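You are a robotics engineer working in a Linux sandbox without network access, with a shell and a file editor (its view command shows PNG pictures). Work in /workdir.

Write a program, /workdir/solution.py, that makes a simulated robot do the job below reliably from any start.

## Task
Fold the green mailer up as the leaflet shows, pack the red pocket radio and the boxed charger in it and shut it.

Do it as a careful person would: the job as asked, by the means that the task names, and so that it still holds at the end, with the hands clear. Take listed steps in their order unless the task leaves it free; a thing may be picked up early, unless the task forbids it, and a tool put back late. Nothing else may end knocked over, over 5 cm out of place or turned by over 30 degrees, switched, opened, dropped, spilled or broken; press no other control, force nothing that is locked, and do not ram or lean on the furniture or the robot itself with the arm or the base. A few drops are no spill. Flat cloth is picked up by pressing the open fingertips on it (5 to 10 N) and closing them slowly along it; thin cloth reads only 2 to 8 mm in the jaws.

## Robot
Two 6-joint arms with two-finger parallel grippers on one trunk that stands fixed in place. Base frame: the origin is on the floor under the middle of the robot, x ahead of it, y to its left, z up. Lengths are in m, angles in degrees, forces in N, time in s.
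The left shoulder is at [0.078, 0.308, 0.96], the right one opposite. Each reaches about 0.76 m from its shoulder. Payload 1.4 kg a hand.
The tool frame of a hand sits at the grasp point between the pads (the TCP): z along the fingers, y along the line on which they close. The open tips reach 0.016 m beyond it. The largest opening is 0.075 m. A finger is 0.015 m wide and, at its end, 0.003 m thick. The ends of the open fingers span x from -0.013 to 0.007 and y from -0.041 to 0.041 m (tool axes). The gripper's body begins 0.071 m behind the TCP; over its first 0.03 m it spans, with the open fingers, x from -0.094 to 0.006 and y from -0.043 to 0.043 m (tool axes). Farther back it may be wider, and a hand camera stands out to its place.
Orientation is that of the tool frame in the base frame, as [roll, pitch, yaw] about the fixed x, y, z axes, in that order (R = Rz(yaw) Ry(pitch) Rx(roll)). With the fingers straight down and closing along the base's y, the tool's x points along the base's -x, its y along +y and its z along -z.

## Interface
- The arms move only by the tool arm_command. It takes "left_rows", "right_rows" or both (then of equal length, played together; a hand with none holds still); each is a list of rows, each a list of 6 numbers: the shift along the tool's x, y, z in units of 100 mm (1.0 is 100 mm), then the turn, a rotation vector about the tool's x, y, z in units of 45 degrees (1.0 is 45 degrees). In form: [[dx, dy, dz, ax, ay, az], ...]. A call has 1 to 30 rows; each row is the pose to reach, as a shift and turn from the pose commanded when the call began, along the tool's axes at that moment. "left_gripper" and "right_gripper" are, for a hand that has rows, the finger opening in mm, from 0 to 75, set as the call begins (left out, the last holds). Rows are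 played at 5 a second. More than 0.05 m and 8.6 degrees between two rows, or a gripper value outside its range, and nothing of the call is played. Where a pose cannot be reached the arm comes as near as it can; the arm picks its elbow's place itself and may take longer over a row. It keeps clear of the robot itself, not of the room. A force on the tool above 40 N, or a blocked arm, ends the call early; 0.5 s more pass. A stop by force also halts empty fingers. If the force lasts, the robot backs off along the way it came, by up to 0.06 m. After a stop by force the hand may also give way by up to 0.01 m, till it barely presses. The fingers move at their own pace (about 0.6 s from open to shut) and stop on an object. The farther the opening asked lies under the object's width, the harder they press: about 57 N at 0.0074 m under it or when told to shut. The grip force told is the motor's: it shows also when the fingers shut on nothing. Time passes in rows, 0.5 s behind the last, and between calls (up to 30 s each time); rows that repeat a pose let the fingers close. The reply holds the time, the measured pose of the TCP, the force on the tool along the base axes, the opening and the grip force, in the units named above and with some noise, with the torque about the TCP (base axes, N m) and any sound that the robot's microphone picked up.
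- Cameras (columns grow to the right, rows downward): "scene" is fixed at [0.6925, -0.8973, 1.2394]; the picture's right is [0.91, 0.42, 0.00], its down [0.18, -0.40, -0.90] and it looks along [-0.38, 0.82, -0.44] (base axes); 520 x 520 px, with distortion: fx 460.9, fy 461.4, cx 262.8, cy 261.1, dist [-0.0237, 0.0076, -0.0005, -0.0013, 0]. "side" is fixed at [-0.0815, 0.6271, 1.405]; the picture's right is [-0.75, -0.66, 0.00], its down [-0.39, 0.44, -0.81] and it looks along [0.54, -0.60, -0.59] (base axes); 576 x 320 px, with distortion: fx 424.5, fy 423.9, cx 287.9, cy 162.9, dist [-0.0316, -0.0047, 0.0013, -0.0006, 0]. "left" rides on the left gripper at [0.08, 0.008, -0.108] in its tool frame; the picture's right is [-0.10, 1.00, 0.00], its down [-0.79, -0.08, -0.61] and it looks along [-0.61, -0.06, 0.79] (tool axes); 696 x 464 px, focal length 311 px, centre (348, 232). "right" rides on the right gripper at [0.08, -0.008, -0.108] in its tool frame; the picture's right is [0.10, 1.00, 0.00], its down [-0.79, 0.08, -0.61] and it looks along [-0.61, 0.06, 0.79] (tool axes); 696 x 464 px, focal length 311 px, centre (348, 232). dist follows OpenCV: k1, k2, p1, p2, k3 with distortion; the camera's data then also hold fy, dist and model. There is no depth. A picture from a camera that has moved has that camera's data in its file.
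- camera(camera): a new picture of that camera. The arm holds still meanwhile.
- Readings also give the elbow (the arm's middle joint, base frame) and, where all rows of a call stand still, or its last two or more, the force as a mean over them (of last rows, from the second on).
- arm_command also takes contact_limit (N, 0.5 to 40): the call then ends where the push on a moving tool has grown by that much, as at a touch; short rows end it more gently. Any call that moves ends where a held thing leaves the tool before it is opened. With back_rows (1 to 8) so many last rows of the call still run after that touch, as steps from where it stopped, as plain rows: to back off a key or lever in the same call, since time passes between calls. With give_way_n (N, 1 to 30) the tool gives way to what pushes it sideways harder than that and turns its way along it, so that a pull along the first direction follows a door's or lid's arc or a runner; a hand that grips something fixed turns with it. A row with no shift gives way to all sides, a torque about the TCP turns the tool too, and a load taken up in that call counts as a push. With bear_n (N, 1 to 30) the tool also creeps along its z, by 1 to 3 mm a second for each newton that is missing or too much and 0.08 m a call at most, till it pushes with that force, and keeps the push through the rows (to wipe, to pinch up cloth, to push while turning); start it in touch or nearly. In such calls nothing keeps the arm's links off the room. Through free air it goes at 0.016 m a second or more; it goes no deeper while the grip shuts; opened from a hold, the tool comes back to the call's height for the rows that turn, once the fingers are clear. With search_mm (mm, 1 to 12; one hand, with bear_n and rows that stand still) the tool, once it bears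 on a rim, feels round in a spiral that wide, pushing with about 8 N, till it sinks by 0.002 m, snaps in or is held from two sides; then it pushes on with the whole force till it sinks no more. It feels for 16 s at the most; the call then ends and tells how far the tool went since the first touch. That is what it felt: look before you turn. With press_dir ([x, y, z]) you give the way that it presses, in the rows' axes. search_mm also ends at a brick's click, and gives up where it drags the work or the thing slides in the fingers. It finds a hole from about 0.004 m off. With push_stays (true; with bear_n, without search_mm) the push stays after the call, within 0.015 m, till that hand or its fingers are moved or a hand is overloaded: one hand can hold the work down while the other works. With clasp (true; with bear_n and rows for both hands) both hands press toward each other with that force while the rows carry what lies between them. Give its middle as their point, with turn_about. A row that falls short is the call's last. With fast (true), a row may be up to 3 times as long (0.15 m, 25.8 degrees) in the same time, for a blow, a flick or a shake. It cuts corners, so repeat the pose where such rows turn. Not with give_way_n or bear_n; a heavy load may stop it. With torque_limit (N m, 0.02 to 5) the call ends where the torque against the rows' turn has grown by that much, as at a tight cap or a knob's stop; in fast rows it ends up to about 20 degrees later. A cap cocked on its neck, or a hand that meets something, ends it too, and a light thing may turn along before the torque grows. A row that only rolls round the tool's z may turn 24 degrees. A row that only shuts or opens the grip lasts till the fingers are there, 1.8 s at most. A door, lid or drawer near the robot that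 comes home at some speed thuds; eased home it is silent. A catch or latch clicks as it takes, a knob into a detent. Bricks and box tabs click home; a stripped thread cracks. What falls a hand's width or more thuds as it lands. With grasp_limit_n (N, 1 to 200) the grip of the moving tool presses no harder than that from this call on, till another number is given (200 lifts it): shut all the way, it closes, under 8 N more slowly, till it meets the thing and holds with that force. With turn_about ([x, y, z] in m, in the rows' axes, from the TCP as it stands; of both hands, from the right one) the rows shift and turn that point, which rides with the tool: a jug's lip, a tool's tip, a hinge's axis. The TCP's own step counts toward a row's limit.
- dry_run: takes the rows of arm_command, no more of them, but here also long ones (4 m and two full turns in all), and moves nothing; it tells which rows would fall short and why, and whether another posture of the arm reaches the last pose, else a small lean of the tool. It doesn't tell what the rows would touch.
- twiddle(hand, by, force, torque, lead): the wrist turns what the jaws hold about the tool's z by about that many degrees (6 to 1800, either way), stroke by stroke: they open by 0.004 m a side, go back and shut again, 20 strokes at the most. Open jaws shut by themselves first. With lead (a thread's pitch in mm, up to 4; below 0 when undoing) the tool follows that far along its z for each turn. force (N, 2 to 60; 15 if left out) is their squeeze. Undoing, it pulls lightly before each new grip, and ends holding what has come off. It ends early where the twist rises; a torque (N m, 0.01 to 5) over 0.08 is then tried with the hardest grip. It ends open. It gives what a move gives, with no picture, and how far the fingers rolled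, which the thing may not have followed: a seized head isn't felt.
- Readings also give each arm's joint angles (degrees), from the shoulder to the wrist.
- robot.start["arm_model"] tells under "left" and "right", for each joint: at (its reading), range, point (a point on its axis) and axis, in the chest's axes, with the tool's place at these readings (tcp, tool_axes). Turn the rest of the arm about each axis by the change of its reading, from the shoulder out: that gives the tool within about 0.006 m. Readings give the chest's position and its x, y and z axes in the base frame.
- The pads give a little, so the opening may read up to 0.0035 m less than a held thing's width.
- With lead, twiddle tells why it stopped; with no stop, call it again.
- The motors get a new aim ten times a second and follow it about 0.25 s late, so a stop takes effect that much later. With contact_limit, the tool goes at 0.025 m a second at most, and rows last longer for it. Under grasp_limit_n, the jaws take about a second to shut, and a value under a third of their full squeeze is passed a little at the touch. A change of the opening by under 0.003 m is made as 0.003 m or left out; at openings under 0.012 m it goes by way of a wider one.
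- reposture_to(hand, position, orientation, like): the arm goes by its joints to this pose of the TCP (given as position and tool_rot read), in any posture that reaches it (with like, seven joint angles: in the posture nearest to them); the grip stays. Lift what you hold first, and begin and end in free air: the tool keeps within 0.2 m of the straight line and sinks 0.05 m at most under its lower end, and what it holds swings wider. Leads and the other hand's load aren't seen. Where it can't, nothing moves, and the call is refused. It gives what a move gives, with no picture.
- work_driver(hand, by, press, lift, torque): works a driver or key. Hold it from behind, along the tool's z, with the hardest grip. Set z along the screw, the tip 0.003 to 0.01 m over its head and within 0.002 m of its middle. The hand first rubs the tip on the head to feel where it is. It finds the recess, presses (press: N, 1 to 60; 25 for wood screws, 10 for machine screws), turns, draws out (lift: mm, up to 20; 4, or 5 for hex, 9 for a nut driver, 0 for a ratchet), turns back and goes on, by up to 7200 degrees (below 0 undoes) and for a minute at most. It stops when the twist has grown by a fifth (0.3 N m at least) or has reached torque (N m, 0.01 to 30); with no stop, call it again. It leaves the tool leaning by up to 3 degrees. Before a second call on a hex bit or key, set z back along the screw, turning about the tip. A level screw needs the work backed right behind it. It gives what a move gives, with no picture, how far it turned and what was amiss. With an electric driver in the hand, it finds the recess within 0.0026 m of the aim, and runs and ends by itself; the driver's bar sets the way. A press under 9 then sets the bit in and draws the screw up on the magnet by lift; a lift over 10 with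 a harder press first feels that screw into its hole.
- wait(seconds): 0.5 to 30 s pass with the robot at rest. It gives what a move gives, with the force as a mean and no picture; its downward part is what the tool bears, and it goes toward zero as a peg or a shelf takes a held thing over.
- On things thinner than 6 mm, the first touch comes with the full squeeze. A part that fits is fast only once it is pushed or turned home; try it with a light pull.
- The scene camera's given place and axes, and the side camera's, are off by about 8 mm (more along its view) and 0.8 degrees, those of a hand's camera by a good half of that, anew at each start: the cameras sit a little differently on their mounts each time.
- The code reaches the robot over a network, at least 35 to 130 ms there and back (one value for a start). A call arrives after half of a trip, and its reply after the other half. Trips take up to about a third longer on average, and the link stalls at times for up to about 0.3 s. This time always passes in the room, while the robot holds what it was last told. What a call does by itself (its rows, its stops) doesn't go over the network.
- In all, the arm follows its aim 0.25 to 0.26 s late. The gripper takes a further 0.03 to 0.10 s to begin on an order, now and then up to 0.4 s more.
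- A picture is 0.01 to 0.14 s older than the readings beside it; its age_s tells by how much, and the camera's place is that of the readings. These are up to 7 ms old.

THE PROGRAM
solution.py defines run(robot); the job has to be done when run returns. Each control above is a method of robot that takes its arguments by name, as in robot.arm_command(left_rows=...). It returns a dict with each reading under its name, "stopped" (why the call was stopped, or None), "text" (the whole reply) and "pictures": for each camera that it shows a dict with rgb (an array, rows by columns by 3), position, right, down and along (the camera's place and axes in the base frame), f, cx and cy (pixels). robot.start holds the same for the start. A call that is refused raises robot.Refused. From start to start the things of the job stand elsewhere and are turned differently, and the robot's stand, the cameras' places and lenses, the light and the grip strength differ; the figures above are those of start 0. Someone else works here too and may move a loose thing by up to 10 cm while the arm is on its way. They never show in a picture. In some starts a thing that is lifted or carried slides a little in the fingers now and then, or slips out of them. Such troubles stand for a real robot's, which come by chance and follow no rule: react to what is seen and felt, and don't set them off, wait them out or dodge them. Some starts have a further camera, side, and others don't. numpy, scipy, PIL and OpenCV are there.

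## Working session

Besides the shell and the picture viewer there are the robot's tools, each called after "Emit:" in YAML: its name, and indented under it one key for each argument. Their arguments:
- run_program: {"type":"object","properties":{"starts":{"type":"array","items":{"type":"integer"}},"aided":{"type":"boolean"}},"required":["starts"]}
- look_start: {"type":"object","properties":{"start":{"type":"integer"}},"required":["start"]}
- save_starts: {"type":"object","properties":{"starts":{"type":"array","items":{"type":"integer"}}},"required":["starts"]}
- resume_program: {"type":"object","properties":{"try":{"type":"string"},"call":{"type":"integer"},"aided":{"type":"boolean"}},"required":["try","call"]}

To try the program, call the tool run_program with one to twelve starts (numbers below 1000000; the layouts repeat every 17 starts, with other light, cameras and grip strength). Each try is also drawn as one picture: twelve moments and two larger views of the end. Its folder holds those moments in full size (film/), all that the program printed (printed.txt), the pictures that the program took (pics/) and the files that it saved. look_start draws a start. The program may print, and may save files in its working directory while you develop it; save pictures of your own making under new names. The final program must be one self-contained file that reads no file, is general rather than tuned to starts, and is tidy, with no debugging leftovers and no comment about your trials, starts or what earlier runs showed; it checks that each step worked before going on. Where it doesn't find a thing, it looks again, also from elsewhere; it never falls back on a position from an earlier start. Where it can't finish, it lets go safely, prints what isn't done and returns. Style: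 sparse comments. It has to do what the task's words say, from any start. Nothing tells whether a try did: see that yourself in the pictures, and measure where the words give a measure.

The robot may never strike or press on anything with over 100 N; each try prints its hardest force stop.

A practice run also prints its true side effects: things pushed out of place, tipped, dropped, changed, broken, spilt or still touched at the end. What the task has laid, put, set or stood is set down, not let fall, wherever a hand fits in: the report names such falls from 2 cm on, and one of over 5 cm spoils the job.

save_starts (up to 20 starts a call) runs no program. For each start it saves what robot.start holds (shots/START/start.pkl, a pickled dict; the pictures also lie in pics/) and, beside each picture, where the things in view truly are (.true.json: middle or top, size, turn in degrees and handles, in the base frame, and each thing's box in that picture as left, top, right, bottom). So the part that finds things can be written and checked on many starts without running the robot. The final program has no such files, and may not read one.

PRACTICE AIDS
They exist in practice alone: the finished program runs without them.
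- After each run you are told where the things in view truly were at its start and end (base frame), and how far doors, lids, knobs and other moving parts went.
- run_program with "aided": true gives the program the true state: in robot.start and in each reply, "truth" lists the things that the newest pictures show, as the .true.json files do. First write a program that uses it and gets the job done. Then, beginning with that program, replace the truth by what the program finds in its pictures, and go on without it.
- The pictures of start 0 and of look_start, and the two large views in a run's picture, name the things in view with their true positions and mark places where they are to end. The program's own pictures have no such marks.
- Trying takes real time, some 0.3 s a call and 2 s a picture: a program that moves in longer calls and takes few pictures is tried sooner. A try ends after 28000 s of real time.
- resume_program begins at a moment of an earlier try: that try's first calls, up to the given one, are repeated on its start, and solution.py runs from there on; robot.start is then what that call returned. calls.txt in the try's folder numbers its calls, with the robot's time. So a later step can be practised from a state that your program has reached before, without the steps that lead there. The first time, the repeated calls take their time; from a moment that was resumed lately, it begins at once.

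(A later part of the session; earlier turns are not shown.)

View /workdir/tmp/a.png

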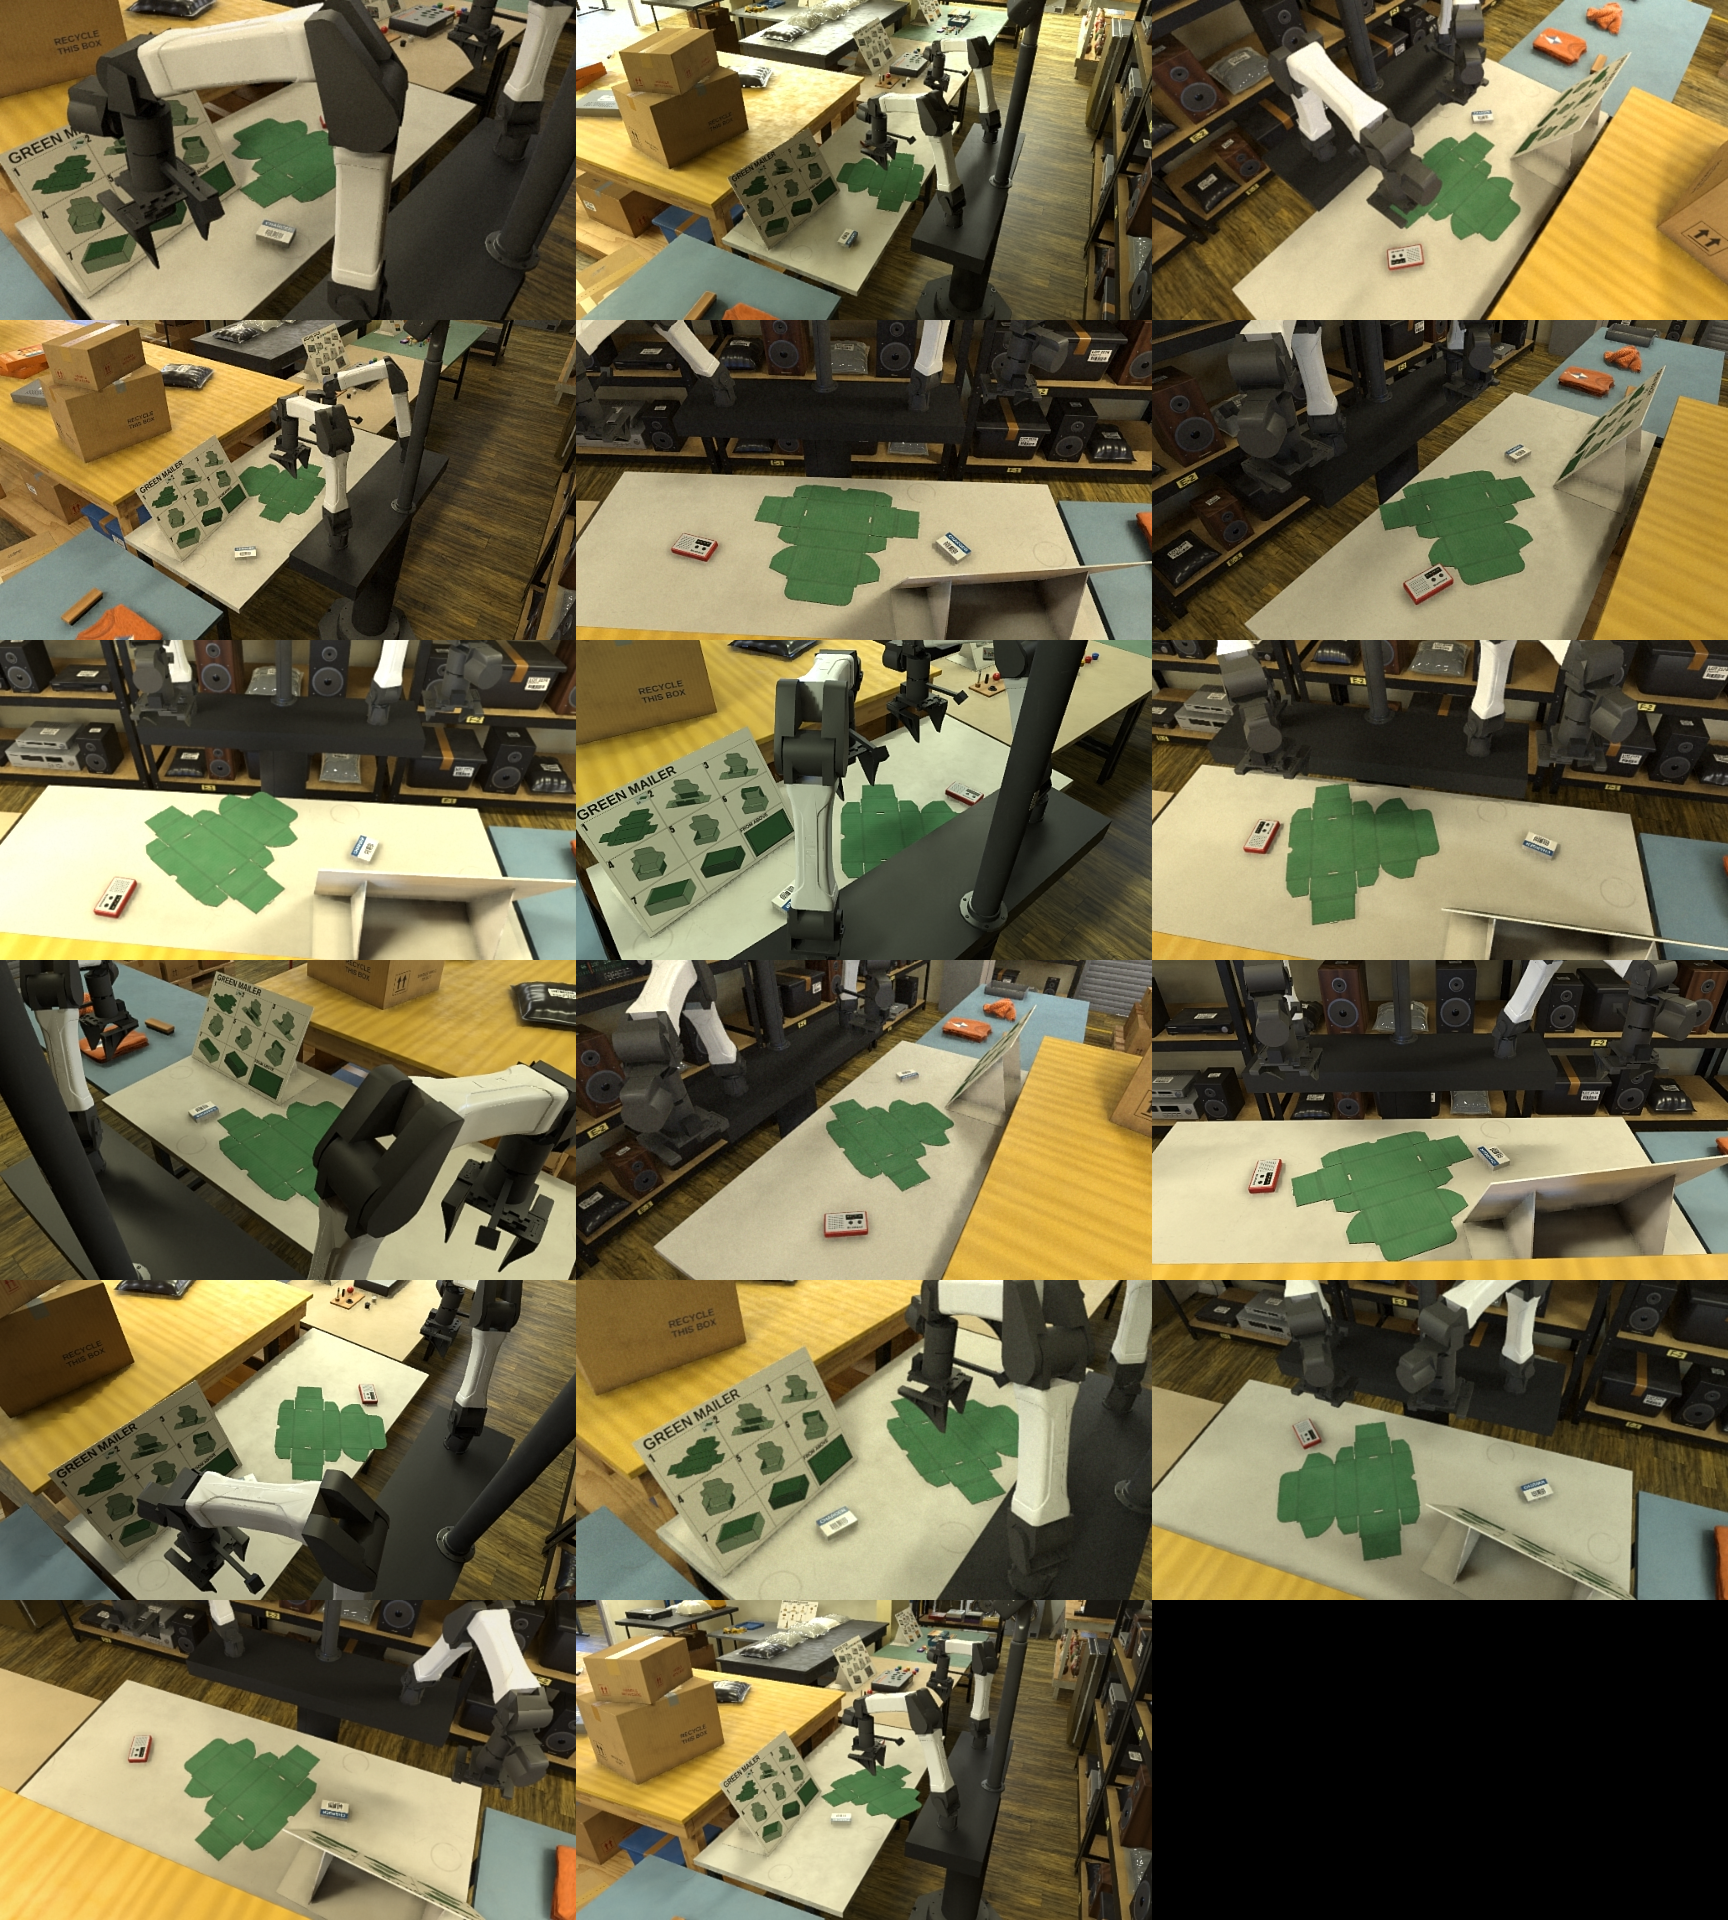

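View /workdir/tmp/b.png

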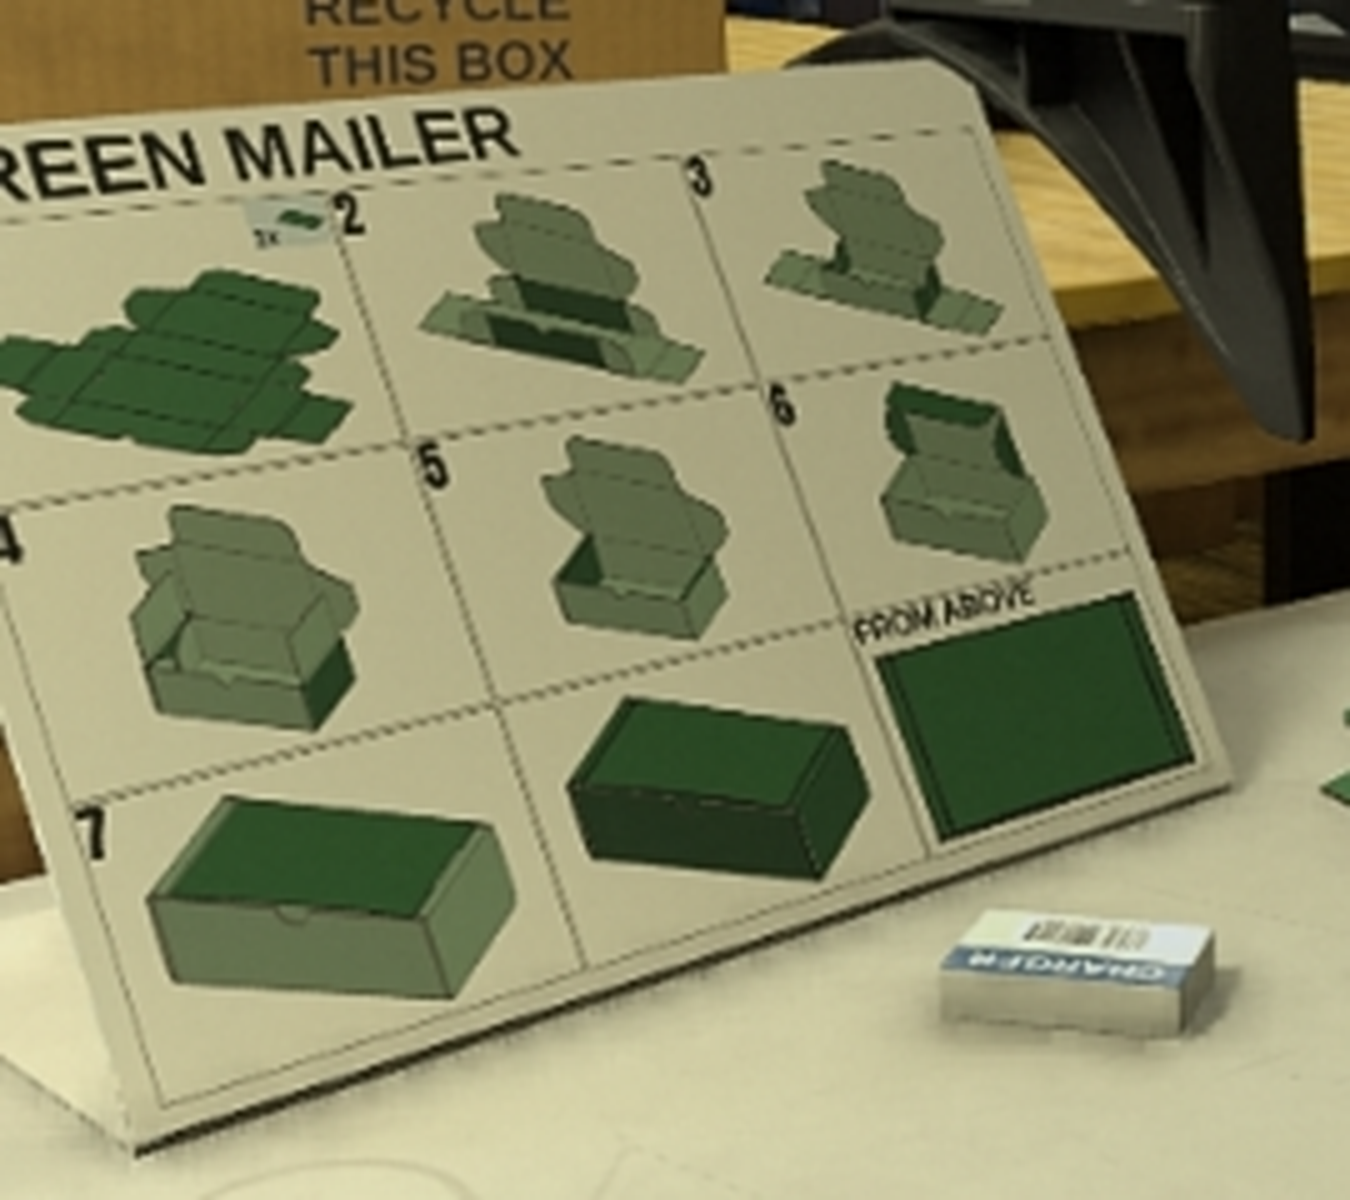

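```bash
cd /workdir; cat > solution.py <<'EOF'
import numpy as np, os, json, sys
from scipy.spatial.transform import Rotation as Rot
def R_of(rpy): return Rot.from_euler('xyz', rpy, degrees=True).as_matrix()
class A:
    def __init__(s, robot):
        s.r=robot; s.last=robot.start
        s.cmd={h:(np.array(robot.start[h+'_position']),R_of(robot.start[h+'_tool_rot'])) for h in ('left','right')}
    def move(s,h,p,R,grip=None,**kw):
        p0,R0=s.cmd[h]; p=np.array(p,float)
        d=R0.T@(p-p0); rv=Rot.from_matrix(R0.T@R).as_rotvec()
        n=int(max(1,np.ceil(np.linalg.norm(d)/0.03),np.ceil(np.degrees(np.linalg.norm(rv))/7)))
        rows=[list(np.r_[d*10*k/n,np.degrees(rv)/45*k/n]) for k in range(1,n+1)]
        rows+= [rows[-1]]*2
        a={h+'_rows':rows[:30]}
        if grip is not None: a[h+'_gripper']=grip
        s.last=s.r.arm_command(**a,**kw); s.cmd[h]=(p,R)
        print(h,'cmd',p.round(4),Rot.from_matrix(R).as_euler('xyz',degrees=True).round(1),'got',s.last[h+'_position'],s.last[h+'_tool_rot'],s.last['stopped'],list(s.last.get('pictures',{}).keys()), s.last['time'])
        return s.last
def down(yaw=0,tilt=0):
    return Rot.from_euler('z',yaw,degrees=True).as_matrix()@Rot.from_euler('y',tilt,degrees=True).as_matrix()@np.diag([-1,1,-1.])
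def run(robot):
    print(os.getcwd(), os.listdir('.'), [m for m in dir(robot) if not m.startswith('_')])
    print(json.dumps(robot.start.get('truth')))
    a=A(robot)
    r=a.move('left',[0.40,0.33,0.98],down(0,-25))
    print(r['text']); print({k:v for k,v in r.items() if k not in('pictures','text')})
    r=robot.camera(camera='left'); print(r['text'])
    r=a.move('left',[0.36,0.30,1.0],down(0,-15))
    r=robot.camera(camera='left')
    r=a.move('left',[0.3,0.40,1.0],down(0,0))
    r=a.move('right',[0.45,-0.1,0.95],down(0,0))
    r=robot.camera(camera='right')
    r=a.move('right',[0.47,-0.1,0.92],down(0,25),grip=0)
    r=robot.camera(camera='right')
    print(json.dumps(r.get('truth')))
    r=robot.camera(camera='scene')
    r=a.move('right',[0.53,-0.1,0.90],down(0,35))
    r=robot.camera(camera='right')
    r=robot.camera(camera='side')
    print(json.dumps(r.get('truth')))
EOF
```

```text
(no output)
```

Emit:
run_program:
  starts: [0]
  aided: true

```text
start 0: the program ran to its end; ended at 12 s after 13 calls; force stops 0; side effects: none; picture: runs/002_start0/film.png
truly, at the start (base frame, m): green mailer middle [0.472, -0.104, 0.741], turned -95.0 degrees; red pocket radio middle [0.548, -0.313, 0.749], turned 49.0 degrees; green mailer inside top [0.476, -0.105, 0.743], turned -95.0 degrees; boxed charger middle [0.362, 0.16, 0.748], turned -160.0 degrees; leaflet middle [0.622, 0.309, 0.873], turned -86.0 degrees; green mailer right inner wall middle [0.457, -0.29, 0.741], turned to -0.0 degrees (shut 90.0, open 0.0); green mailer right front ear middle [0.384, -0.21, 0.741], turned to -0.0 degrees (shut 90.0, open 0.0); green mailer right wall top middle [0.459, -0.259, 0.741], turned to -0.0 degrees (shut 90.0, open 0.0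); green mailer right outer wall middle [0.462, -0.226, 0.741], turned to -0.0 degrees (shut 90.0, open 0.0)
truly, at the end (base frame, m): green mailer middle [0.472, -0.104, 0.741], turned -95.0 degrees; red pocket radio middle [0.548, -0.313, 0.749], turned 49.0 degrees; green mailer inside top [0.476, -0.105, 0.743], turned -95.0 degrees; boxed charger middle [0.362, 0.16, 0.748], turned -160.0 degrees; green mailer front wall middle [0.392, -0.098, 0.741], turned to 0.0 degrees (shut 90.0, open 0.0); green mailer right front ear middle [0.384, -0.21, 0.741], turned to -0.0 degrees (shut 90.0, open 0.0); green mailer back wall middle [0.553, -0.111, 0.741], turned to -0.0 degrees (shut 90.0, open 0.0); green mailer right outer wall middle [0.462, -0.226, 0.741], turned to -0.0 degrees (shut 90.0, open 0.0); green mailer left front ear middle [0.403, 0.014, 0.741], turned to -0.0 degrees (shut 90.0, open 0.0); green mailer left outer wall middle [0.482, 0.018, 0.741], turned to -0.0 degrees (shut 90.0, open 0.0); green mailer right wall top middle [0.459, -0.259, 0.741], turned to -0.0 degrees (shut 90.0, open 0.0); green mailer right back ear middle [0.542, -0.223, 0.741], turned to 0.0 degrees (shut 90.0, open 0.0); green mailer left back ear middle [0.56, 0.001, 0.741], turned to 0.0 degrees (shut 90.0, open 0.0); green mailer left wall top middle [0.485, 0.05, 0.741], turned to -0.0 degrees (shut 90.0, open 0.0); green mailer right inner wall middle [0.457, -0.29, 0.741], turned to -0.0 degrees (shut 90.0, open 0.0); green mailer lid middle [0.631, -0.118, 0.741], turned to -0.0 degrees (shut 90.0, open 0.0)
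truly, parts that move: green mailer right inner wall turns from 90 (shut) to 0 (open) degrees: -0 at the start, -0 to -0 on the way, -0 at the end; green mailer right front ear turns from 90 (shut) to 0 (open) degrees: -0 at the start, -0 to -0 on the way, -0 at the end; green mailer right wall top turns from 90 (shut) to 0 (open) degrees: -0 at the start, -0 to -0 on the way, -0 at the end; green mailer right outer wall turns from 90 (shut) to 0 (open) degrees: -0 at the start, -0 to -0 on the way, -0 at the end; green mailer left inner wall turns from 90 (shut) to 0 (open) degrees: -0 at the start, -0 to -0 on the way, -0 at the end; green mailer left wall top turns from 90 (shut) to 0 (open) degrees: -0 at the start, -0 to -0 on the way, -0 at the end; green mailer left front ear turns from 90 (shut) to 0 (open) degrees: -0 at the start, -0 to -0 on the way, -0 at the end; green mailer left outer wall turns from 90 (shut) to 0 (open) degrees: -0 at the start, -0 to -0 on the way, -0 at the end
.0, "tilt": 0, "foot_top_z": [0.74, 0.757]}, {"name": "green mailer front wall", "centre": [0.392, -0.098, 0.741], "moves": "turns", "axis": [0.08, 1.0, 0.0], "pivot": [0.421, -0.1, 0.741], "now": 0.0, "shut_open": [90.0, 0.0]}, {"name": "green mailer right front ear", "centre": [0.384, -0.21, 0.741], "handles": [[0.387, -0.227, 0.741]], "moves": "turns", "axis": [-1.0, 0.08, 0.0], "pivot": [0.384, -0.187, 0.741], "now": -0.0, "shut_open": [90.0, 0.0]}, {"name": "green mailer back wall", "centre": [0.553, -0.111, 0.741], "moves": "turns", "axis": [-0.08, -1.0, 0.0], "pivot": [0.524, -0.109, 0.741], "now": -0.0, "shut_open": [90.0, 0.0]}, {"name": "green mailer right outer wall", "centre": [0.462, -0.226, 0.741], "moves": "turns", "axis": [-1.0, 0.08, 0.0], "pivot": [0.465, -0.197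, 0.741], "now": -0.0, "shut_open": [90.0, 0.0]}, {"name": "green mailer left front ear", "centre": [0.403, 0.014, 0.741], "handles": [[0.408, 0.031, 0.741]], "moves": "turns", "axis": [1.0, -0.08, 0.0], "pivot": [0.399, -0.008, 0.741], "now": -0.0, "shut_open": [90.0, 0.0]}, {"name": "green mailer left outer wall", "centre": [0.482, 0.018, 0.741], "moves": "turns", "axis": [1.0, -0.08, 0.0], "pivot": [0.48, -0.011, 0.741], "now": -0.0, "shut_open": [90.0, 0.0]}, {"name": "green mailer right wall top", "centre": [0.459, -0.259, 0.741], "moves": "turns", "axis": [-1.0, 0.08, 0.0], "pivot": [0.46, -0.255, 0.741], "now": -0.0, "shut_open": [90.0, 0.0]}, {"name": "green mailer right back ear", "centre": [0.542, -0.223, 0.741], "handles": [[0.537, -0.24, 0.741]], "moves": "turns", "axis": [-1.0, 0.08, 0.0], "pivot": [0.546, -0.201, 0.741], "now": 0.0, "shut_open": [90.0, 0.0]}, {"name": "green mailer left back ear", "centre": [0.56, 0.001, 0.741], "handles": [[0.558, 0.018, 0.741]], "moves": "turns", "axis": [1.0, -0.08, 0.0], "pivot": [0.561, -0.022, 0.741], "now": 0.0, "shut_open": [90.0, 0.0]}, {"name": "green mailer left wall top", "centre": [0.485, 0.05, 0.741], "moves": "turns", "axis": [1.0, -0.08, 0.0], "pivot": [0.485, 0.046, 0.741], "now": -0.0, "shut_open": [90.0, 0.0]}, {"name": "green mailer right inner wall", "centre": [0.457, -0.29, 0.741], "handles": [[0.455, -0.311, 0.741]], "moves": "turns", "axis": [-1.0, 0.08, 0.0], "pivot": [0.459, -0.262, 0.741], "now": -0.0, "shut_open": [90.0, 0.0]}, {"name": "green mailer lid", "centre": [0.631, -0.118, 0.741], "moves": "turns", "axis": [-0.08, -1.0, 0.0], "pivot": [0.581, -0.113, 0.741], "now": -0.0, "shut_open": [90.0, 0.0]}]
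```

```bash
cd /workdir; ls -R runs/002_start0 | head -50; cut -c1-900 runs/002_start0/printed.txt; cat runs/002_start0/calls.txt | cut -c1-200
```

```text
runs/002_start0:
calls.txt
film
film.png
pics
printed.txt
solution.py

runs/002_start0/film:
00_0s.png
01_0s.png
02_6s.png
03_6s.png
04_6s.png
05_11s.png
06_11s.png
07_11s.png
08_11s.png
09_11s.png
10_12s.png
11_12s.png

runs/002_start0/pics:
000_left.json
000_left.png
000_right.json
000_right.png
000_scene.json
000_scene.png
000_side.json
000_side.png
002_left.json
002_left.png
004_left.json
004_left.png
008_right.json
008_right.png
011_right.json
011_right.png
012_scene.json
012_scene.png
014_right.json
014_right.png
015_side.json
015_side.png
/workdir/runs/002_start0 ['.link', 'solution.py', 'printed.txt', 'pics'] ['Refused', 'start']
[{"name": "green mailer", "centre": [0.472, -0.104, 0.741], "size": [0.186, 0.103, 0.003], "yaw": -95.0, "tilt": 0, "foot_top_z": [0.74, 0.743]}, {"name": "red pocket radio", "centre": [0.548, -0.313, 0.749], "size": [0.098, 0.056, 0.018], "yaw": 49.0, "tilt": 0, "foot_top_z": [0.74, 0.758]}, {"name": "green mailer inside", "top": [0.476, -0.105, 0.743], "size": [0.142, 0.076], "yaw": -95.0}, {"name": "boxed charger", "centre": [0.362, 0.16, 0.748], "size": [0.075, 0.048, 0.017], "yaw": -160.0, "tilt": 0, "foot_top_z": [0.74, 0.757]}, {"name": "leaflet", "centre": [0.622, 0.309, 0.873], "size": [0.42, 0.193, 0.265], "yaw": -86.0, "tilt": 0, "foot_top_z": [0.74, 1.005]}, {"name": "green mailer right inner wall", "centre": [0.457, -0.29, 0.741], "handles": [[0.455, -0.311, 0.741]], "moves": "turns", "axis": [-1.0, 0.08, 0.0], "pivot": [0.459, -0.262, 0.741], "now": -0.0, "shut_open": [90.0
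left cmd [0.4  0.33 0.98] [180.  25. 180.] got [0.4002, 0.3304, 0.9783] [-180.0, 25.0, 180.0] None [] 2.0
time: 2.0
left_position: [0.4002, 0.3304, 0.9783]
left_tool_rot: [-180.0, 25.0, 180.0]
left_force: [-2.7, 0.8, -1.4]
left_mean force: [1.28, 0.32, 1.43]
left_moment: [0.01, 0.01, -0.06]
left_grip_width: 0.075
left_finger_force: 0.0
left_joint angles: [-5.6, 1.8, 0.0, 104.0, 49.3, 87.7, -5.0]
left_elbow: [0.0881, 0.3028, 1.2239]
right_position: [0.226, -0.5025, 0.9737]
right_tool_rot: [-179.3, -0.1, 179.7]
right_force: [0.6, -0.4, -0.2]
right_mean force: [0.32, -0.18, 0.1]
right_moment: [0.04, -0.02, -0.01]
right_grip_width: 0.075
right_finger_force: 0.1
right_joint angles: [-43.6, 3.9, 0.0, 102.0, 73.7, 90.6, -43.4]
right_elbow: [0.0882, -0.3259, 1.2228]
left joints allow a turn about the tool's z of: [120.0, -130.0]
chest position: [0.0, 0.0001, 0.9602]
chest axes: [[1.0, 0.0, 0.0], [0.0, 1.0, 0.0], [0.0, 0.0, 1.0]]
{'stopped': None, 'time': 2.0, 'left_position': [0.4002, 0.3304, 0.9783], 'left_tool_rot': [-180.0, 25.0, 180.0], 'left_force': [-2.7, 0.8, -1.4], 'left_mean force': [1.28, 0.32, 1.43], 'left_moment': [0.01, 0.01, -0.06], 'left_grip_width': 0.075, 'left_finger_force': 0.0, 'left_joint angles': [-5.6, 1.8, 0.0, 104.0, 49.3, 87.7, -5.0], 'left_elbow': [0.0881, 0.3028, 1.2239], 'right_position': [0.226, -0.5025, 0.9737], 'right_tool_rot': [-179.3, -0.1, 179.7], 'right_force': [0.6, -0.4, -0.2], 'right_mean force': [0.32, -0.18, 0.1], 'right_moment': [0.04, -0.02, -0.01], 'right_grip_width': 0.075, 'right_finger_force': 0.1, 'right_joint angles': [-43.6, 3.9, 0.0, 102.0, 73.7, 90.6, -43.4], 'right_elbow': [0.0882, -0.3259, 1.2228], "left joints allow a turn about the tool's z of": [120.0, -130.0], 'chest position': [0.0, 0.0001, 0.9602], 'chest axes': [[1.0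, 0.0, 0.0], [0.0, 1.0, 0.0], [0.0,
taken
left cmd [0.36 0.3  1.  ] [180.  15. 180.] got [0.3597, 0.3012, 0.9981] [-179.9, 15.2, 179.9] None [] 3.6
left cmd [0.3 0.4 1. ] [180.   0. 180.] got [0.2998, 0.3993, 0.9994] [-179.9, 0.0, 179.8] None [] 5.5
right cmd [ 0.45 -0.1   0.95] [180.   0. 180.] got [0.4389, -0.1158, 0.9536] [179.5, 0.2, -179.9] None [] 9.3
right cmd [ 0.47 -0.1   0.92] [180. -25. 180.] got [0.4392, -0.1163, 0.9495] [179.6, 0.0, -179.9] None [] 10.8
[{"name": "green mailer", "centre": [0.472, -0.104, 0.741], "size": [0.186, 0.103, 0.003], "yaw": -95.0, "tilt": 0, "foot_top_z": [0.74, 0.743]}, {"name": "red pocket radio", "centre": [0.548, -0.313, 0.749], "size": [0.098, 0.056, 0.018], "yaw": 49.0, "tilt": 0, "foot_top_z": [0.74, 0.758]}, {"name": "green mailer inside", "top": [0.476, -0.105, 0.743], "size": [0.142, 0.076], "yaw": -95.0}, {"name": "boxed charger", "centre": [0.362, 0.16, 0.748], "size": [0.075, 0.048, 0.017], "yaw": -160.0, "tilt": 0, "foot_top_z": [0.74, 0.757]}, {"name": "green mailer front wall", "centre": [0.392, -0.098, 0.741], "moves": "turns", "axis": [0.08, 1.0, 0.0], "pivot": [0.421, -0.1, 0.741], "now": 0.0, "shut_open": [90.0, 0.0]}, {"name": "green mailer right front ear", "centre": [0.384, -0.21, 0.741], "handles": [[0.387, -0.227, 0.741]], "moves": "turns", "axis": [-1.0, 0.08, 0.0], "pivot": [0.384, -0
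right cmd [ 0.53 -0.1   0.9 ] [180. -35. 180.] got [0.4392, -0.1172, 0.9492] [179.7, -0.1, -180.0] None [] 11.9
[{"name": "green mailer", "centre": [0.472, -0.104, 0.741], "size": [0.186, 0.103, 0.003], "yaw": -95.0, "tilt": 0, "foot_top_z": [0.74, 0.743]}, {"name": "red pocket radio", "centre": [0.548, -0.313, 0.749], "size": [0.098, 0.056, 0.018], "yaw": 49.0, "tilt": 0, "foot_top_z": [0.74, 0.758]}, {"name": "green mailer inside", "top": [0.476, -0.105, 0.743], "size": [0.142, 0.076], "yaw": -95.0}, {"name": "boxed charger", "centre": [0.362, 0.16, 0.748], "size": [0.075, 0.048, 0.017], "yaw": -160.0, "tilt": 0, "foot_top_z": [0.74, 0.757]}, {"name": "green mailer front wall", "centre": [0.392, -0.098, 0.741], "moves": "turns", "axis": [0.08, 1.0, 0.0], "pivot": [0.421, -0.1, 0.741], "now": 0.0, "shut_open": [90.0, 0.0]}, {"name": "green mailer right front ear", "centre": [0.384, -0.21, 0.741], "handles": [[0.387, -0.227, 0.741]], "moves": "turns", "axis": [-1.0, 0.08, 0.0], "pivot": [0.384, -0
1 2.0 s arm_command
2 2.1 s camera
3 3.6 s arm_command
4 3.7 s camera
5 5.5 s arm_command
6 9.3 s arm_command
7 9.5 s camera
8 10.8 s arm_command
9 10.9 s camera
10 11.1 s camera
11 11.9 s arm_command
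12 12.0 s camera
13 12.2 s camera
```

```bash
cd /workdir; cat > mont.py <<'EOF'
import sys
from PIL import Image, ImageDraw
def mont(files,out,cols=2,scale=1.0,labels=None):
    ims=[Image.open(f).convert('RGB') if isinstance(f,str) else f for f in files]
    ims=[i.resize((int(i.width*scale),int(i.height*scale)),Image.LANCZOS) for i in ims]
    w=max(i.width for i in ims);h=max(i.height for i in ims)
    W=Image.new('RGB',(cols*w,-(-len(ims)//cols)*h))
    for k,i in enumerate(ims):
        W.paste(i,((k%cols)*w,(k//cols)*h))
        l=labels[k] if labels else (files[k].split('/')[-1] if isinstance(files[k],str) else '')
        ImageDraw.Draw(W).text(((k%cols)*w+3,(k//cols)*h+3),l,fill=(255,255,0))
    W.save(out)
if __name__=='__main__':
    mont(sys.argv[3:],'tmp/m.png',int(sys.argv[1]),float(sys.argv[2]))
EOF
P=runs/002_start0/pics; python3 mont.py 2 1 $P/002_left.png $P/004_left.png $P/008_right.png $P/014_right.png
```

```text
(no output)
```

View /workdir/tmp/m.png

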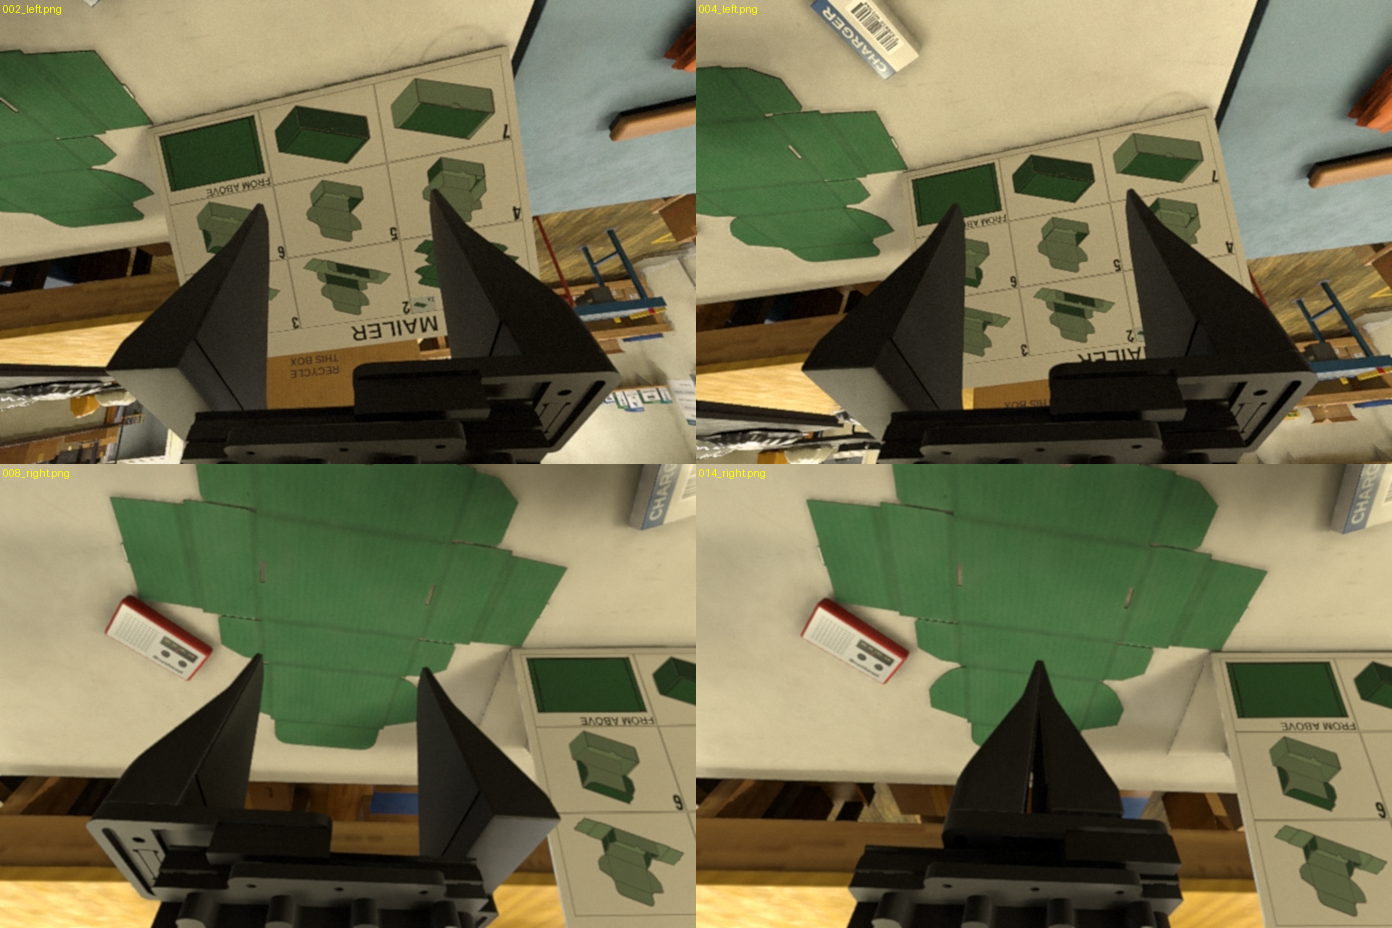

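```bash
cd /workdir; cat > geo0.py <<'EOF'
import json,glob,numpy as np
from collections import defaultdict
acc=defaultdict(list)
for s in range(17):
    seen={}
    for f in sorted(glob.glob(f'shots/{s}/pics/*.true.json')):
        for t in json.load(open(f))['things']: seen[t['name']]=t
    m=seen['green mailer']; c=np.array(m['centre']); y=np.radians(m['yaw'])
    R=np.array([[np.cos(y),-np.sin(y),0],[np.sin(y),np.cos(y),0],[0,0,1]])
    for n,t in seen.items():
        if 'moves' in t:
            for k in ('centre','pivot'): acc[n[13:],k].append(R.T@(np.array(t[k])-c))
            acc[n[13:],'axis'].append(R.T@np.array(t['axis'])/1000)
            if 'handles' in t: acc[n[13:],'handle'].append(R.T@(np.array(t['handles'][0])-c))
            acc[n[13:],'shut'].append(np.r_[t['shut_open'],0]/1000)
for k in sorted(acc): print(k,len(acc[k]),(np.mean(acc[k],0)*1000).round(1),(np.std(acc[k],0)*1000).round(1))
EOF
python3 geo0.py | grep -v shut;python3 geo0.py | grep shut | cut -c1-60
```

```text
('back wall', 'axis') 11 [ 1. -0.  0.] [0. 0. 0.]
('back wall', 'centre') 11 [ 0.4 80.7  0. ] [0.4 0.5 0. ]
('back wall', 'pivot') 11 [ 0.  51.4  0. ] [0.4 0.4 0. ]
('front wall', 'axis') 12 [-1.  0.  0.] [0. 0. 0.]
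('front wall', 'centre') 12 [  0.  -80.3   0. ] [0.8 0.4 0. ]
('front wall', 'pivot') 12 [  0.  -51.3   0. ] [0.5 0.5 0. ]
('left back ear', 'axis') 12 [0. 1. 0.] [0. 0. 0.]
('left back ear', 'centre') 12 [-112.1   79.1    0. ] [0.4 0.6 0. ]
('left back ear', 'handle') 12 [-129.    75.5    0. ] [0.2 0.7 0. ]
('left back ear', 'pivot') 12 [-89.6  81.5   0. ] [0.6 0.5 0. ]
('left front ear', 'axis') 11 [0. 1. 0.] [0. 0. 0.]
('left front ear', 'centre') 11 [-112.3  -79.1    0. ] [0.6 0.7 0. ]
('left front ear', 'handle') 11 [-129.4  -75.1    0. ] [0.4 0.8 0. ]
('left front ear', 'pivot') 11 [-89.9 -81.2   0. ] [0.5 0.7 0. ]
('left inner wall', 'axis') 10 [0. 1. 0.] [0. 0. 0.]
('left inner wall', 'centre') 10 [-186.3   -0.2    0. ] [0.4 1.  0. ]
('left inner wall', 'handle') 10 [-207.3   -0.     0. ] [0.3 1.  0. ]
('left inner wall', 'pivot') 10 [-1.582e+02 -1.000e-01  0.000e+00] [0.3 0.8 0. ]
('left lid wing', 'axis') 8 [0. 1. 0.] [0. 0. 0.]
('left lid wing', 'centre') 8 [-102.6  159.9    0. ] [0.4 0.6 0. ]
('left lid wing', 'handle') 8 [-122.4  170.4    0. ] [0.7 0.6 0. ]
('left lid wing', 'pivot') 8 [-81.4 157.8   0. ] [0.7 0.6 0. ]
('left outer wall', 'axis') 11 [0. 1. 0.] [0. 0. 0.]
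('left outer wall', 'centre') 11 [-1.225e+02 -1.000e-01  0.000e+00] [0.3 0.8 0. ]
('left outer wall', 'pivot') 11 [-93.3  -0.2   0. ] [0.4 0.7 0. ]
('left wall top', 'axis') 11 [0. 1. 0.] [0. 0. 0.]
('left wall top', 'centre') 11 [-155.    -0.3    0. ] [0.4 0.8 0. ]
('left wall top', 'pivot') 11 [-1.512e+02 -1.000e-01  0.000e+00] [0.4 0.9 0. ]
('lid', 'axis') 8 [ 1. -0.  0.] [0. 0. 0.]
('lid', 'centre') 8 [  0.5 159.7   0. ] [0.8 0.4 0. ]
('lid', 'pivot') 8 [  0.5 109.3   0. ] [0.4 0.5 0. ]
('right back ear', 'axis') 11 [-0. -1.  0.] [0. 0. 0.]
('right back ear', 'centre') 11 [112.5  78.8   0. ] [0.3 0.6 0. ]
('right back ear', 'handle') 11 [129.8  74.9   0. ] [0.5 0.8 0. ]
('right back ear', 'pivot') 11 [90.1 81.1  0. ] [0.5 0.6 0. ]
('right front ear', 'axis') 11 [-0. -1.  0.] [0. 0. 0.]
('right front ear', 'centre') 11 [112.5 -79.1   0. ] [0.6 0.7 0. ]
('right front ear', 'handle') 11 [129.4 -75.3   0. ] [0.6 0.9 0. ]
('right front ear', 'pivot') 11 [ 89.9 -81.3   0. ] [0.7 0.7 0. ]
('right inner wall', 'axis') 11 [-0. -1.  0.] [0. 0. 0.]
('right inner wall', 'centre') 11 [186.4   0.3   0. ] [0.4 1.  0. ]
('right inner wall', 'handle') 11 [2.073e+02 2.000e-01 0.000e+00] [0.3 1.1 0. ]
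('right inner wall', 'pivot') 11 [158.   0.   0.] [0.4 0.8 0. ]
('right lid wing', 'axis') 7 [-0. -1.  0.] [0. 0. 0.]
('right lid wing', 'centre') 7 [103.8 159.7   0. ] [0.8 0.6 0. ]
('right lid wing', 'handle') 7 [123.4 169.9   0. ] [0.8 0.9 0. ]
('right lid wing', 'pivot') 7 [ 82.7 157.6   0. ] [0.7 0.5 0. ]
('right outer wall', 'axis') 11 [-0. -1.  0.] [0. 0. 0.]
('right outer wall', 'centre') 11 [ 1.226e+02 -1.000e-01  0.000e+00] [0.5 0.6 0. ]
('right outer wall', 'pivot') 11 [93.2 -0.   0. ] [0.4 0.8 0. ]
('right wall top', 'axis') 10 [-0. -1.  0.] [0. 0. 0.]
('right wall top', 'centre') 10 [1.551e+02 1.000e-01 0.000e+00] [0.3 0.8 0. ]
('right wall top', 'pivot') 10 [151.4   0.    0. ] [0.3 0.9 0. ]
('tuck flap', 'axis') 8 [ 1. -0.  0.] [0. 0. 0.]
('tuck flap', 'centre') 8 [  0.9 234.8   0. ] [0.7 0.3 0. ]
('tuck flap', 'handle') 8 [  1.  252.4   0. ] [0.7 0.3 0. ]
('tuck flap', 'pivot') 8 [  1.  209.3   0. ] [0.6 0.4 0. ]
('back wall', 'shut') 11 [90.  0.  0.] [0. 0. 0.]
('front wall', 'shut') 12 [90.  0.  0.] [0. 0. 0.]
('left back ear', 'shut') 12 [90.  0.  0.] [0. 0. 0.]
('left front ear', 'shut') 11 [90.  0.  0.] [0. 0. 0.]
('left inner wall', 'shut') 10 [90.  0.  0.] [0. 0. 0.]
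('left lid wing', 'shut') 8 [90.  0.  0.] [0. 0. 0.]
('left outer wall', 'shut') 11 [90.  0.  0.] [0. 0. 0.]
('left wall top', 'shut') 11 [90.  0.  0.] [0. 0. 0.]
('lid', 'shut') 8 [90.  0.  0.] [0. 0. 0.]
('right back ear', 'shut') 11 [90.  0.  0.] [0. 0. 0.]
('right front ear', 'shut') 11 [90.  0.  0.] [0. 0. 0.]
('right inner wall', 'shut') 11 [90.  0.  0.] [0. 0. 0.]
('right lid wing', 'shut') 7 [90.  0.  0.] [0. 0. 0.]
('right outer wall', 'shut') 11 [90.  0.  0.] [0. 0. 0.]
('right wall top', 'shut') 10 [90.  0.  0.] [0. 0. 0.]
('tuck flap', 'shut') 8 [90.  0.  0.] [0. 0. 0.]
```

```bash
cd /workdir; python3 -c "
import pickle,numpy as np
np.set_printoptions(suppress=True,precision=4,linewidth=200)
from scipy.spatial.transform import Rotation as Rot
for s in (0,1,2,5):
  d=pickle.load(open(f'shots/{s}/start.pkl','rb'))
  for h in ('left','right'):
    m=d['arm_model'][h]
    # move to home
    home=[0,0,0,90,0,90,0]
    T=np.eye(4);pts=[];axs=[]
    for i in range(7):
        a=np.array(m['axis'][i]);p=np.array(m['point'][i])
        pts.append(T[:3,:3]@p+T[:3,3]);axs.append(T[:3,:3]@a)
        if i==2: continue
        R=Rot.from_rotvec(a/np.linalg.norm(a)*np.radians(home[i]-m['at'][i])).as_matrix()
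        E=np.eye(4);E[:3,:3]=R;E[:3,3]=p-R@p;T=T@E
    if s==0 or h=='left':
      print(s,h,d['chest position']);print(np.c_[np.array(pts),np.array(axs)]);print(T[:3,:3]@m['tcp']+T[:3,3]);print((T[:3,:3]@np.array(m['tool_axes']).T).round(3).tolist())
for s in range(17):
  d=pickle.load(open(f'shots/{s}/start.pkl','rb'))
  print(s,d['left_position'],d['right_position'],d['chest position'],d['left_tool_rot'],d['pictures']['scene']['position'],round(d['pictures']['scene']['f']),d['pictures']['left']['f'],d['pictures']['right']['f'],d['pictures']['side']['position'])
"

```

```text
0 left [0.0, 0.0001, 0.9602]
[[ 0.06    0.3    -0.0409  0.      0.     -1.    ]
 [ 0.08    0.3     0.      0.0001  1.      0.    ]
 [ 0.08    0.3     0.      0.      0.      0.    ]
 [ 0.0801  0.3     0.264   0.0001  1.     -0.    ]
 [ 0.325   0.3     0.324   0.0001  1.      0.    ]
 [ 0.399   0.3     0.3634  0.0001 -0.      1.    ]
 [ 0.4343  0.2999  0.324  -1.      0.0002  0.0001]]
[0.5653 0.2999 0.2799]
[[-0.0, 0.0, 1.0], [0.0, 1.0, -0.0], [-1.0, -0.0, -0.0]]
0 right [0.0, 0.0001, 0.9602]
[[ 0.06   -0.3    -0.0409  0.      0.      1.    ]
 [ 0.08   -0.3     0.     -0.      1.      0.    ]
 [ 0.08   -0.3     0.      0.      0.      0.    ]
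 [ 0.08   -0.3     0.264  -0.      1.      0.    ]
 [ 0.325  -0.3     0.324  -0.      1.      0.    ]
 [ 0.399  -0.3001  0.3635  0.      0.     -1.    ]
 [ 0.4343 -0.3     0.324   1.      0.      0.0001]]
[ 0.5653 -0.3     0.2801]
[[0.0, -0.0, 1.0], [-0.0, 1.0, 0.0], [-1.0, -0.0, 0.0]]
1 left [-0.0, 0.0, 0.9601]
[[ 0.06    0.3    -0.0409  0.      0.     -1.    ]
 [ 0.08    0.3    -0.     -0.0001  1.      0.    ]
 [ 0.08    0.3    -0.      0.      0.      0.    ]
 [ 0.08    0.3     0.264  -0.0001  1.     -0.    ]
 [ 0.325   0.3     0.3239 -0.0001  1.     -0.    ]
 [ 0.399   0.3     0.3635  0.0002  0.      1.    ]
 [ 0.4343  0.3     0.3239 -1.      0.      0.0002]]
[0.5653 0.3    0.2799]
[[-0.0, 0.0, 1.0], [-0.0, 1.0, -0.0], [-1.0, -0.0, -0.0]]
2 left [-0.0001, 0.0001, 0.96]
[[ 0.06    0.3    -0.0409  0.      0.     -1.    ]
 [ 0.08    0.3     0.     -0.      1.      0.    ]
 [ 0.08    0.3     0.      0.      0.      0.    ]
 [ 0.08    0.3     0.264  -0.      1.      0.    ]
 [ 0.325   0.3     0.324  -0.      1.      0.    ]
 [ 0.399   0.3     0.3635  0.      0.      1.    ]
 [ 0.4343  0.3     0.324  -1.     -0.      0.0001]]
[0.5654 0.3    0.28  ]
[[-0.0, -0.0, 1.0], [0.0, 1.0, 0.0], [-1.0, 0.0, -0.0]]
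5 left [0.0001, 0.0, 0.9599]
[[ 0.06    0.3    -0.0409  0.      0.     -1.    ]
 [ 0.08    0.3     0.      0.      1.      0.    ]
 [ 0.08    0.3     0.      0.      0.      0.    ]
 [ 0.0799  0.3     0.264   0.      1.      0.    ]
 [ 0.325   0.2999  0.324   0.      1.     -0.    ]
 [ 0.399   0.3     0.3635 -0.      0.      1.    ]
 [ 0.4343  0.3     0.324  -1.      0.0001 -0.    ]]
[0.5653 0.3    0.28  ]
[[0.0, 0.0, 1.0], [0.0, 1.0, -0.0], [-1.0, 0.0, 0.0]]
0 [0.2902, 0.4203, 0.9795] [0.2267, -0.502, 0.974] [0.0, 0.0001, 0.9602] [179.4, 0.2, -179.9] [ 0.6925 -0.8973  1.2394] 461 310.6 310.6 [-0.0815  0.6271  1.405 ]
1 [0.3526, 0.1762, 0.9513] [0.3485, -0.4984, 0.9517] [-0.0, 0.0, 0.9601] [-179.9, -0.3, 180.0] [0.3058 1.0179 1.0963] 455 310.6 310.6 [-0.1485  1.4203  1.8466]
2 [0.268, 0.0538, 0.9528] [0.3702, -0.3123, 0.9521] [-0.0001, 0.0001, 0.96] [179.9, 0.2, 179.9] [-0.0179 -0.8178  1.1205] 480 310.6 310.6 [ 0.679  -0.5097  1.6046]
3 [0.2862, 0.1742, 0.9942] [0.3124, -0.1169, 0.9515] [0.0, 0.0001, 0.9603] [-179.7, 0.7, 179.9] [-0.075   0.8491  1.1022] 428 310.6 310.6 [-0.3868  1.2331  1.844 ]
4 [0.2363, 0.4904, 1.0037] [0.3613, -0.4868, 0.9494] [-0.0, 0.0002, 0.9601] [179.2, 0.0, 180.0] [-0.1469  0.8469  1.0999] 569 310.6 310.6 [1.1856 0.1766 1.5741]
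5 [0.272, -0.0151, 0.9533] [0.184, -0.5306, 0.9786] [0.0001, 0.0, 0.9599] [-179.7, 0.0, 179.9] [0.2585 0.838  1.1681] 542 310.6 310.6 [ 0.7467 -0.7872  1.4237]
6 [0.2837, 0.4284, 1.0032] [0.3516, -0.2352, 0.9979] [-0.0, 0.0001, 0.9599] [179.5, 0.0, -179.9] [-0.1104 -0.9369  1.4431] 622 310.6 310.6 [1.2393 0.1247 1.5158]
7 [0.2689, 0.043, 0.986] [0.3644, -0.2582, 0.9528] [0.0, -0.0001, 0.9602] [-179.6, -0.1, 179.9] [ 0.1404 -0.868   1.1336] 554 310.6 310.6 [-0.2723  0.4684  1.5283]
8 [0.2416, 0.4833, 1.005] [0.3137, -0.1101, 0.9528] [0.0, 0.0001, 0.96] [179.4, -0.1, -179.9] [0.1652 1.1226 1.1625] 503 310.6 310.6 [0.9377 0.3362 1.5656]
9 [0.2717, 0.5792, 0.9532] [0.2936, -0.4156, 0.9918] [0.0, 0.0001, 0.9601] [179.3, -0.2, -179.9] [-0.145   1.2569  1.1859] 676 310.6 310.6 [-0.1401 -0.4337  1.5086]
10 [0.2705, 0.0411, 0.9537] [0.2493, -0.6014, 0.9533] [-0.0, -0.0002, 0.96] [-179.3, 0.2, 180.0] [-0.2306  1.104   1.2267] 632 310.6 310.6 [ 0.8304 -0.8451  1.4049]
11 [0.343, 0.5053, 0.9523] [0.3317, -0.2146, 0.9515] [0.0001, 0.0001, 0.9599] [179.2, 0.0, -179.9] [0.1065 0.94   1.0549] 528 310.6 310.6 [1.1776 0.0796 1.4386]
12 [0.3079, 0.3812, 0.9499] [0.2289, -0.6085, 0.9536] [-0.0001, -0.0002, 0.9599] [179.4, 0.1, -180.0] [0.0973 0.8381 1.1206] 517 310.6 310.6 [0.0674 0.5147 1.638 ]
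13 [0.3165, 0.1035, 0.953] [0.2993, -0.1471, 1.0237] [0.0002, -0.0001, 0.9599] [-179.7, -0.1, 179.9] [0.6119 0.8909 1.2401] 531 310.6 310.6 [0.0504 0.7502 1.4641]
14 [0.2927, 0.16, 0.9854] [0.3096, -0.1229, 0.9523] [0.0001, 0.0001, 0.9601] [-179.9, -0.2, -179.9] [-0.1543  0.8994  1.1353] 410 310.6 310.6 [0.9008 0.3356 1.6634]
15 [0.3508, 0.4956, 0.9511] [0.2445, -0.4846, 1.0178] [-0.0, -0.0, 0.9601] [179.2, 0.1, -179.9] [0.1702 0.9474 1.0905] 550 310.6 310.6 [1.0083 0.2888 1.6974]
16 [0.3512, 0.1844, 0.9532] [0.2609, -0.4669, 1.0031] [0.0001, -0.0001, 0.9599] [-179.9, 0.7, 180.0] [0.2116 0.9491 1.129 ] 540 310.6 310.6 [-0.1211  1.4331  1.7494]
```

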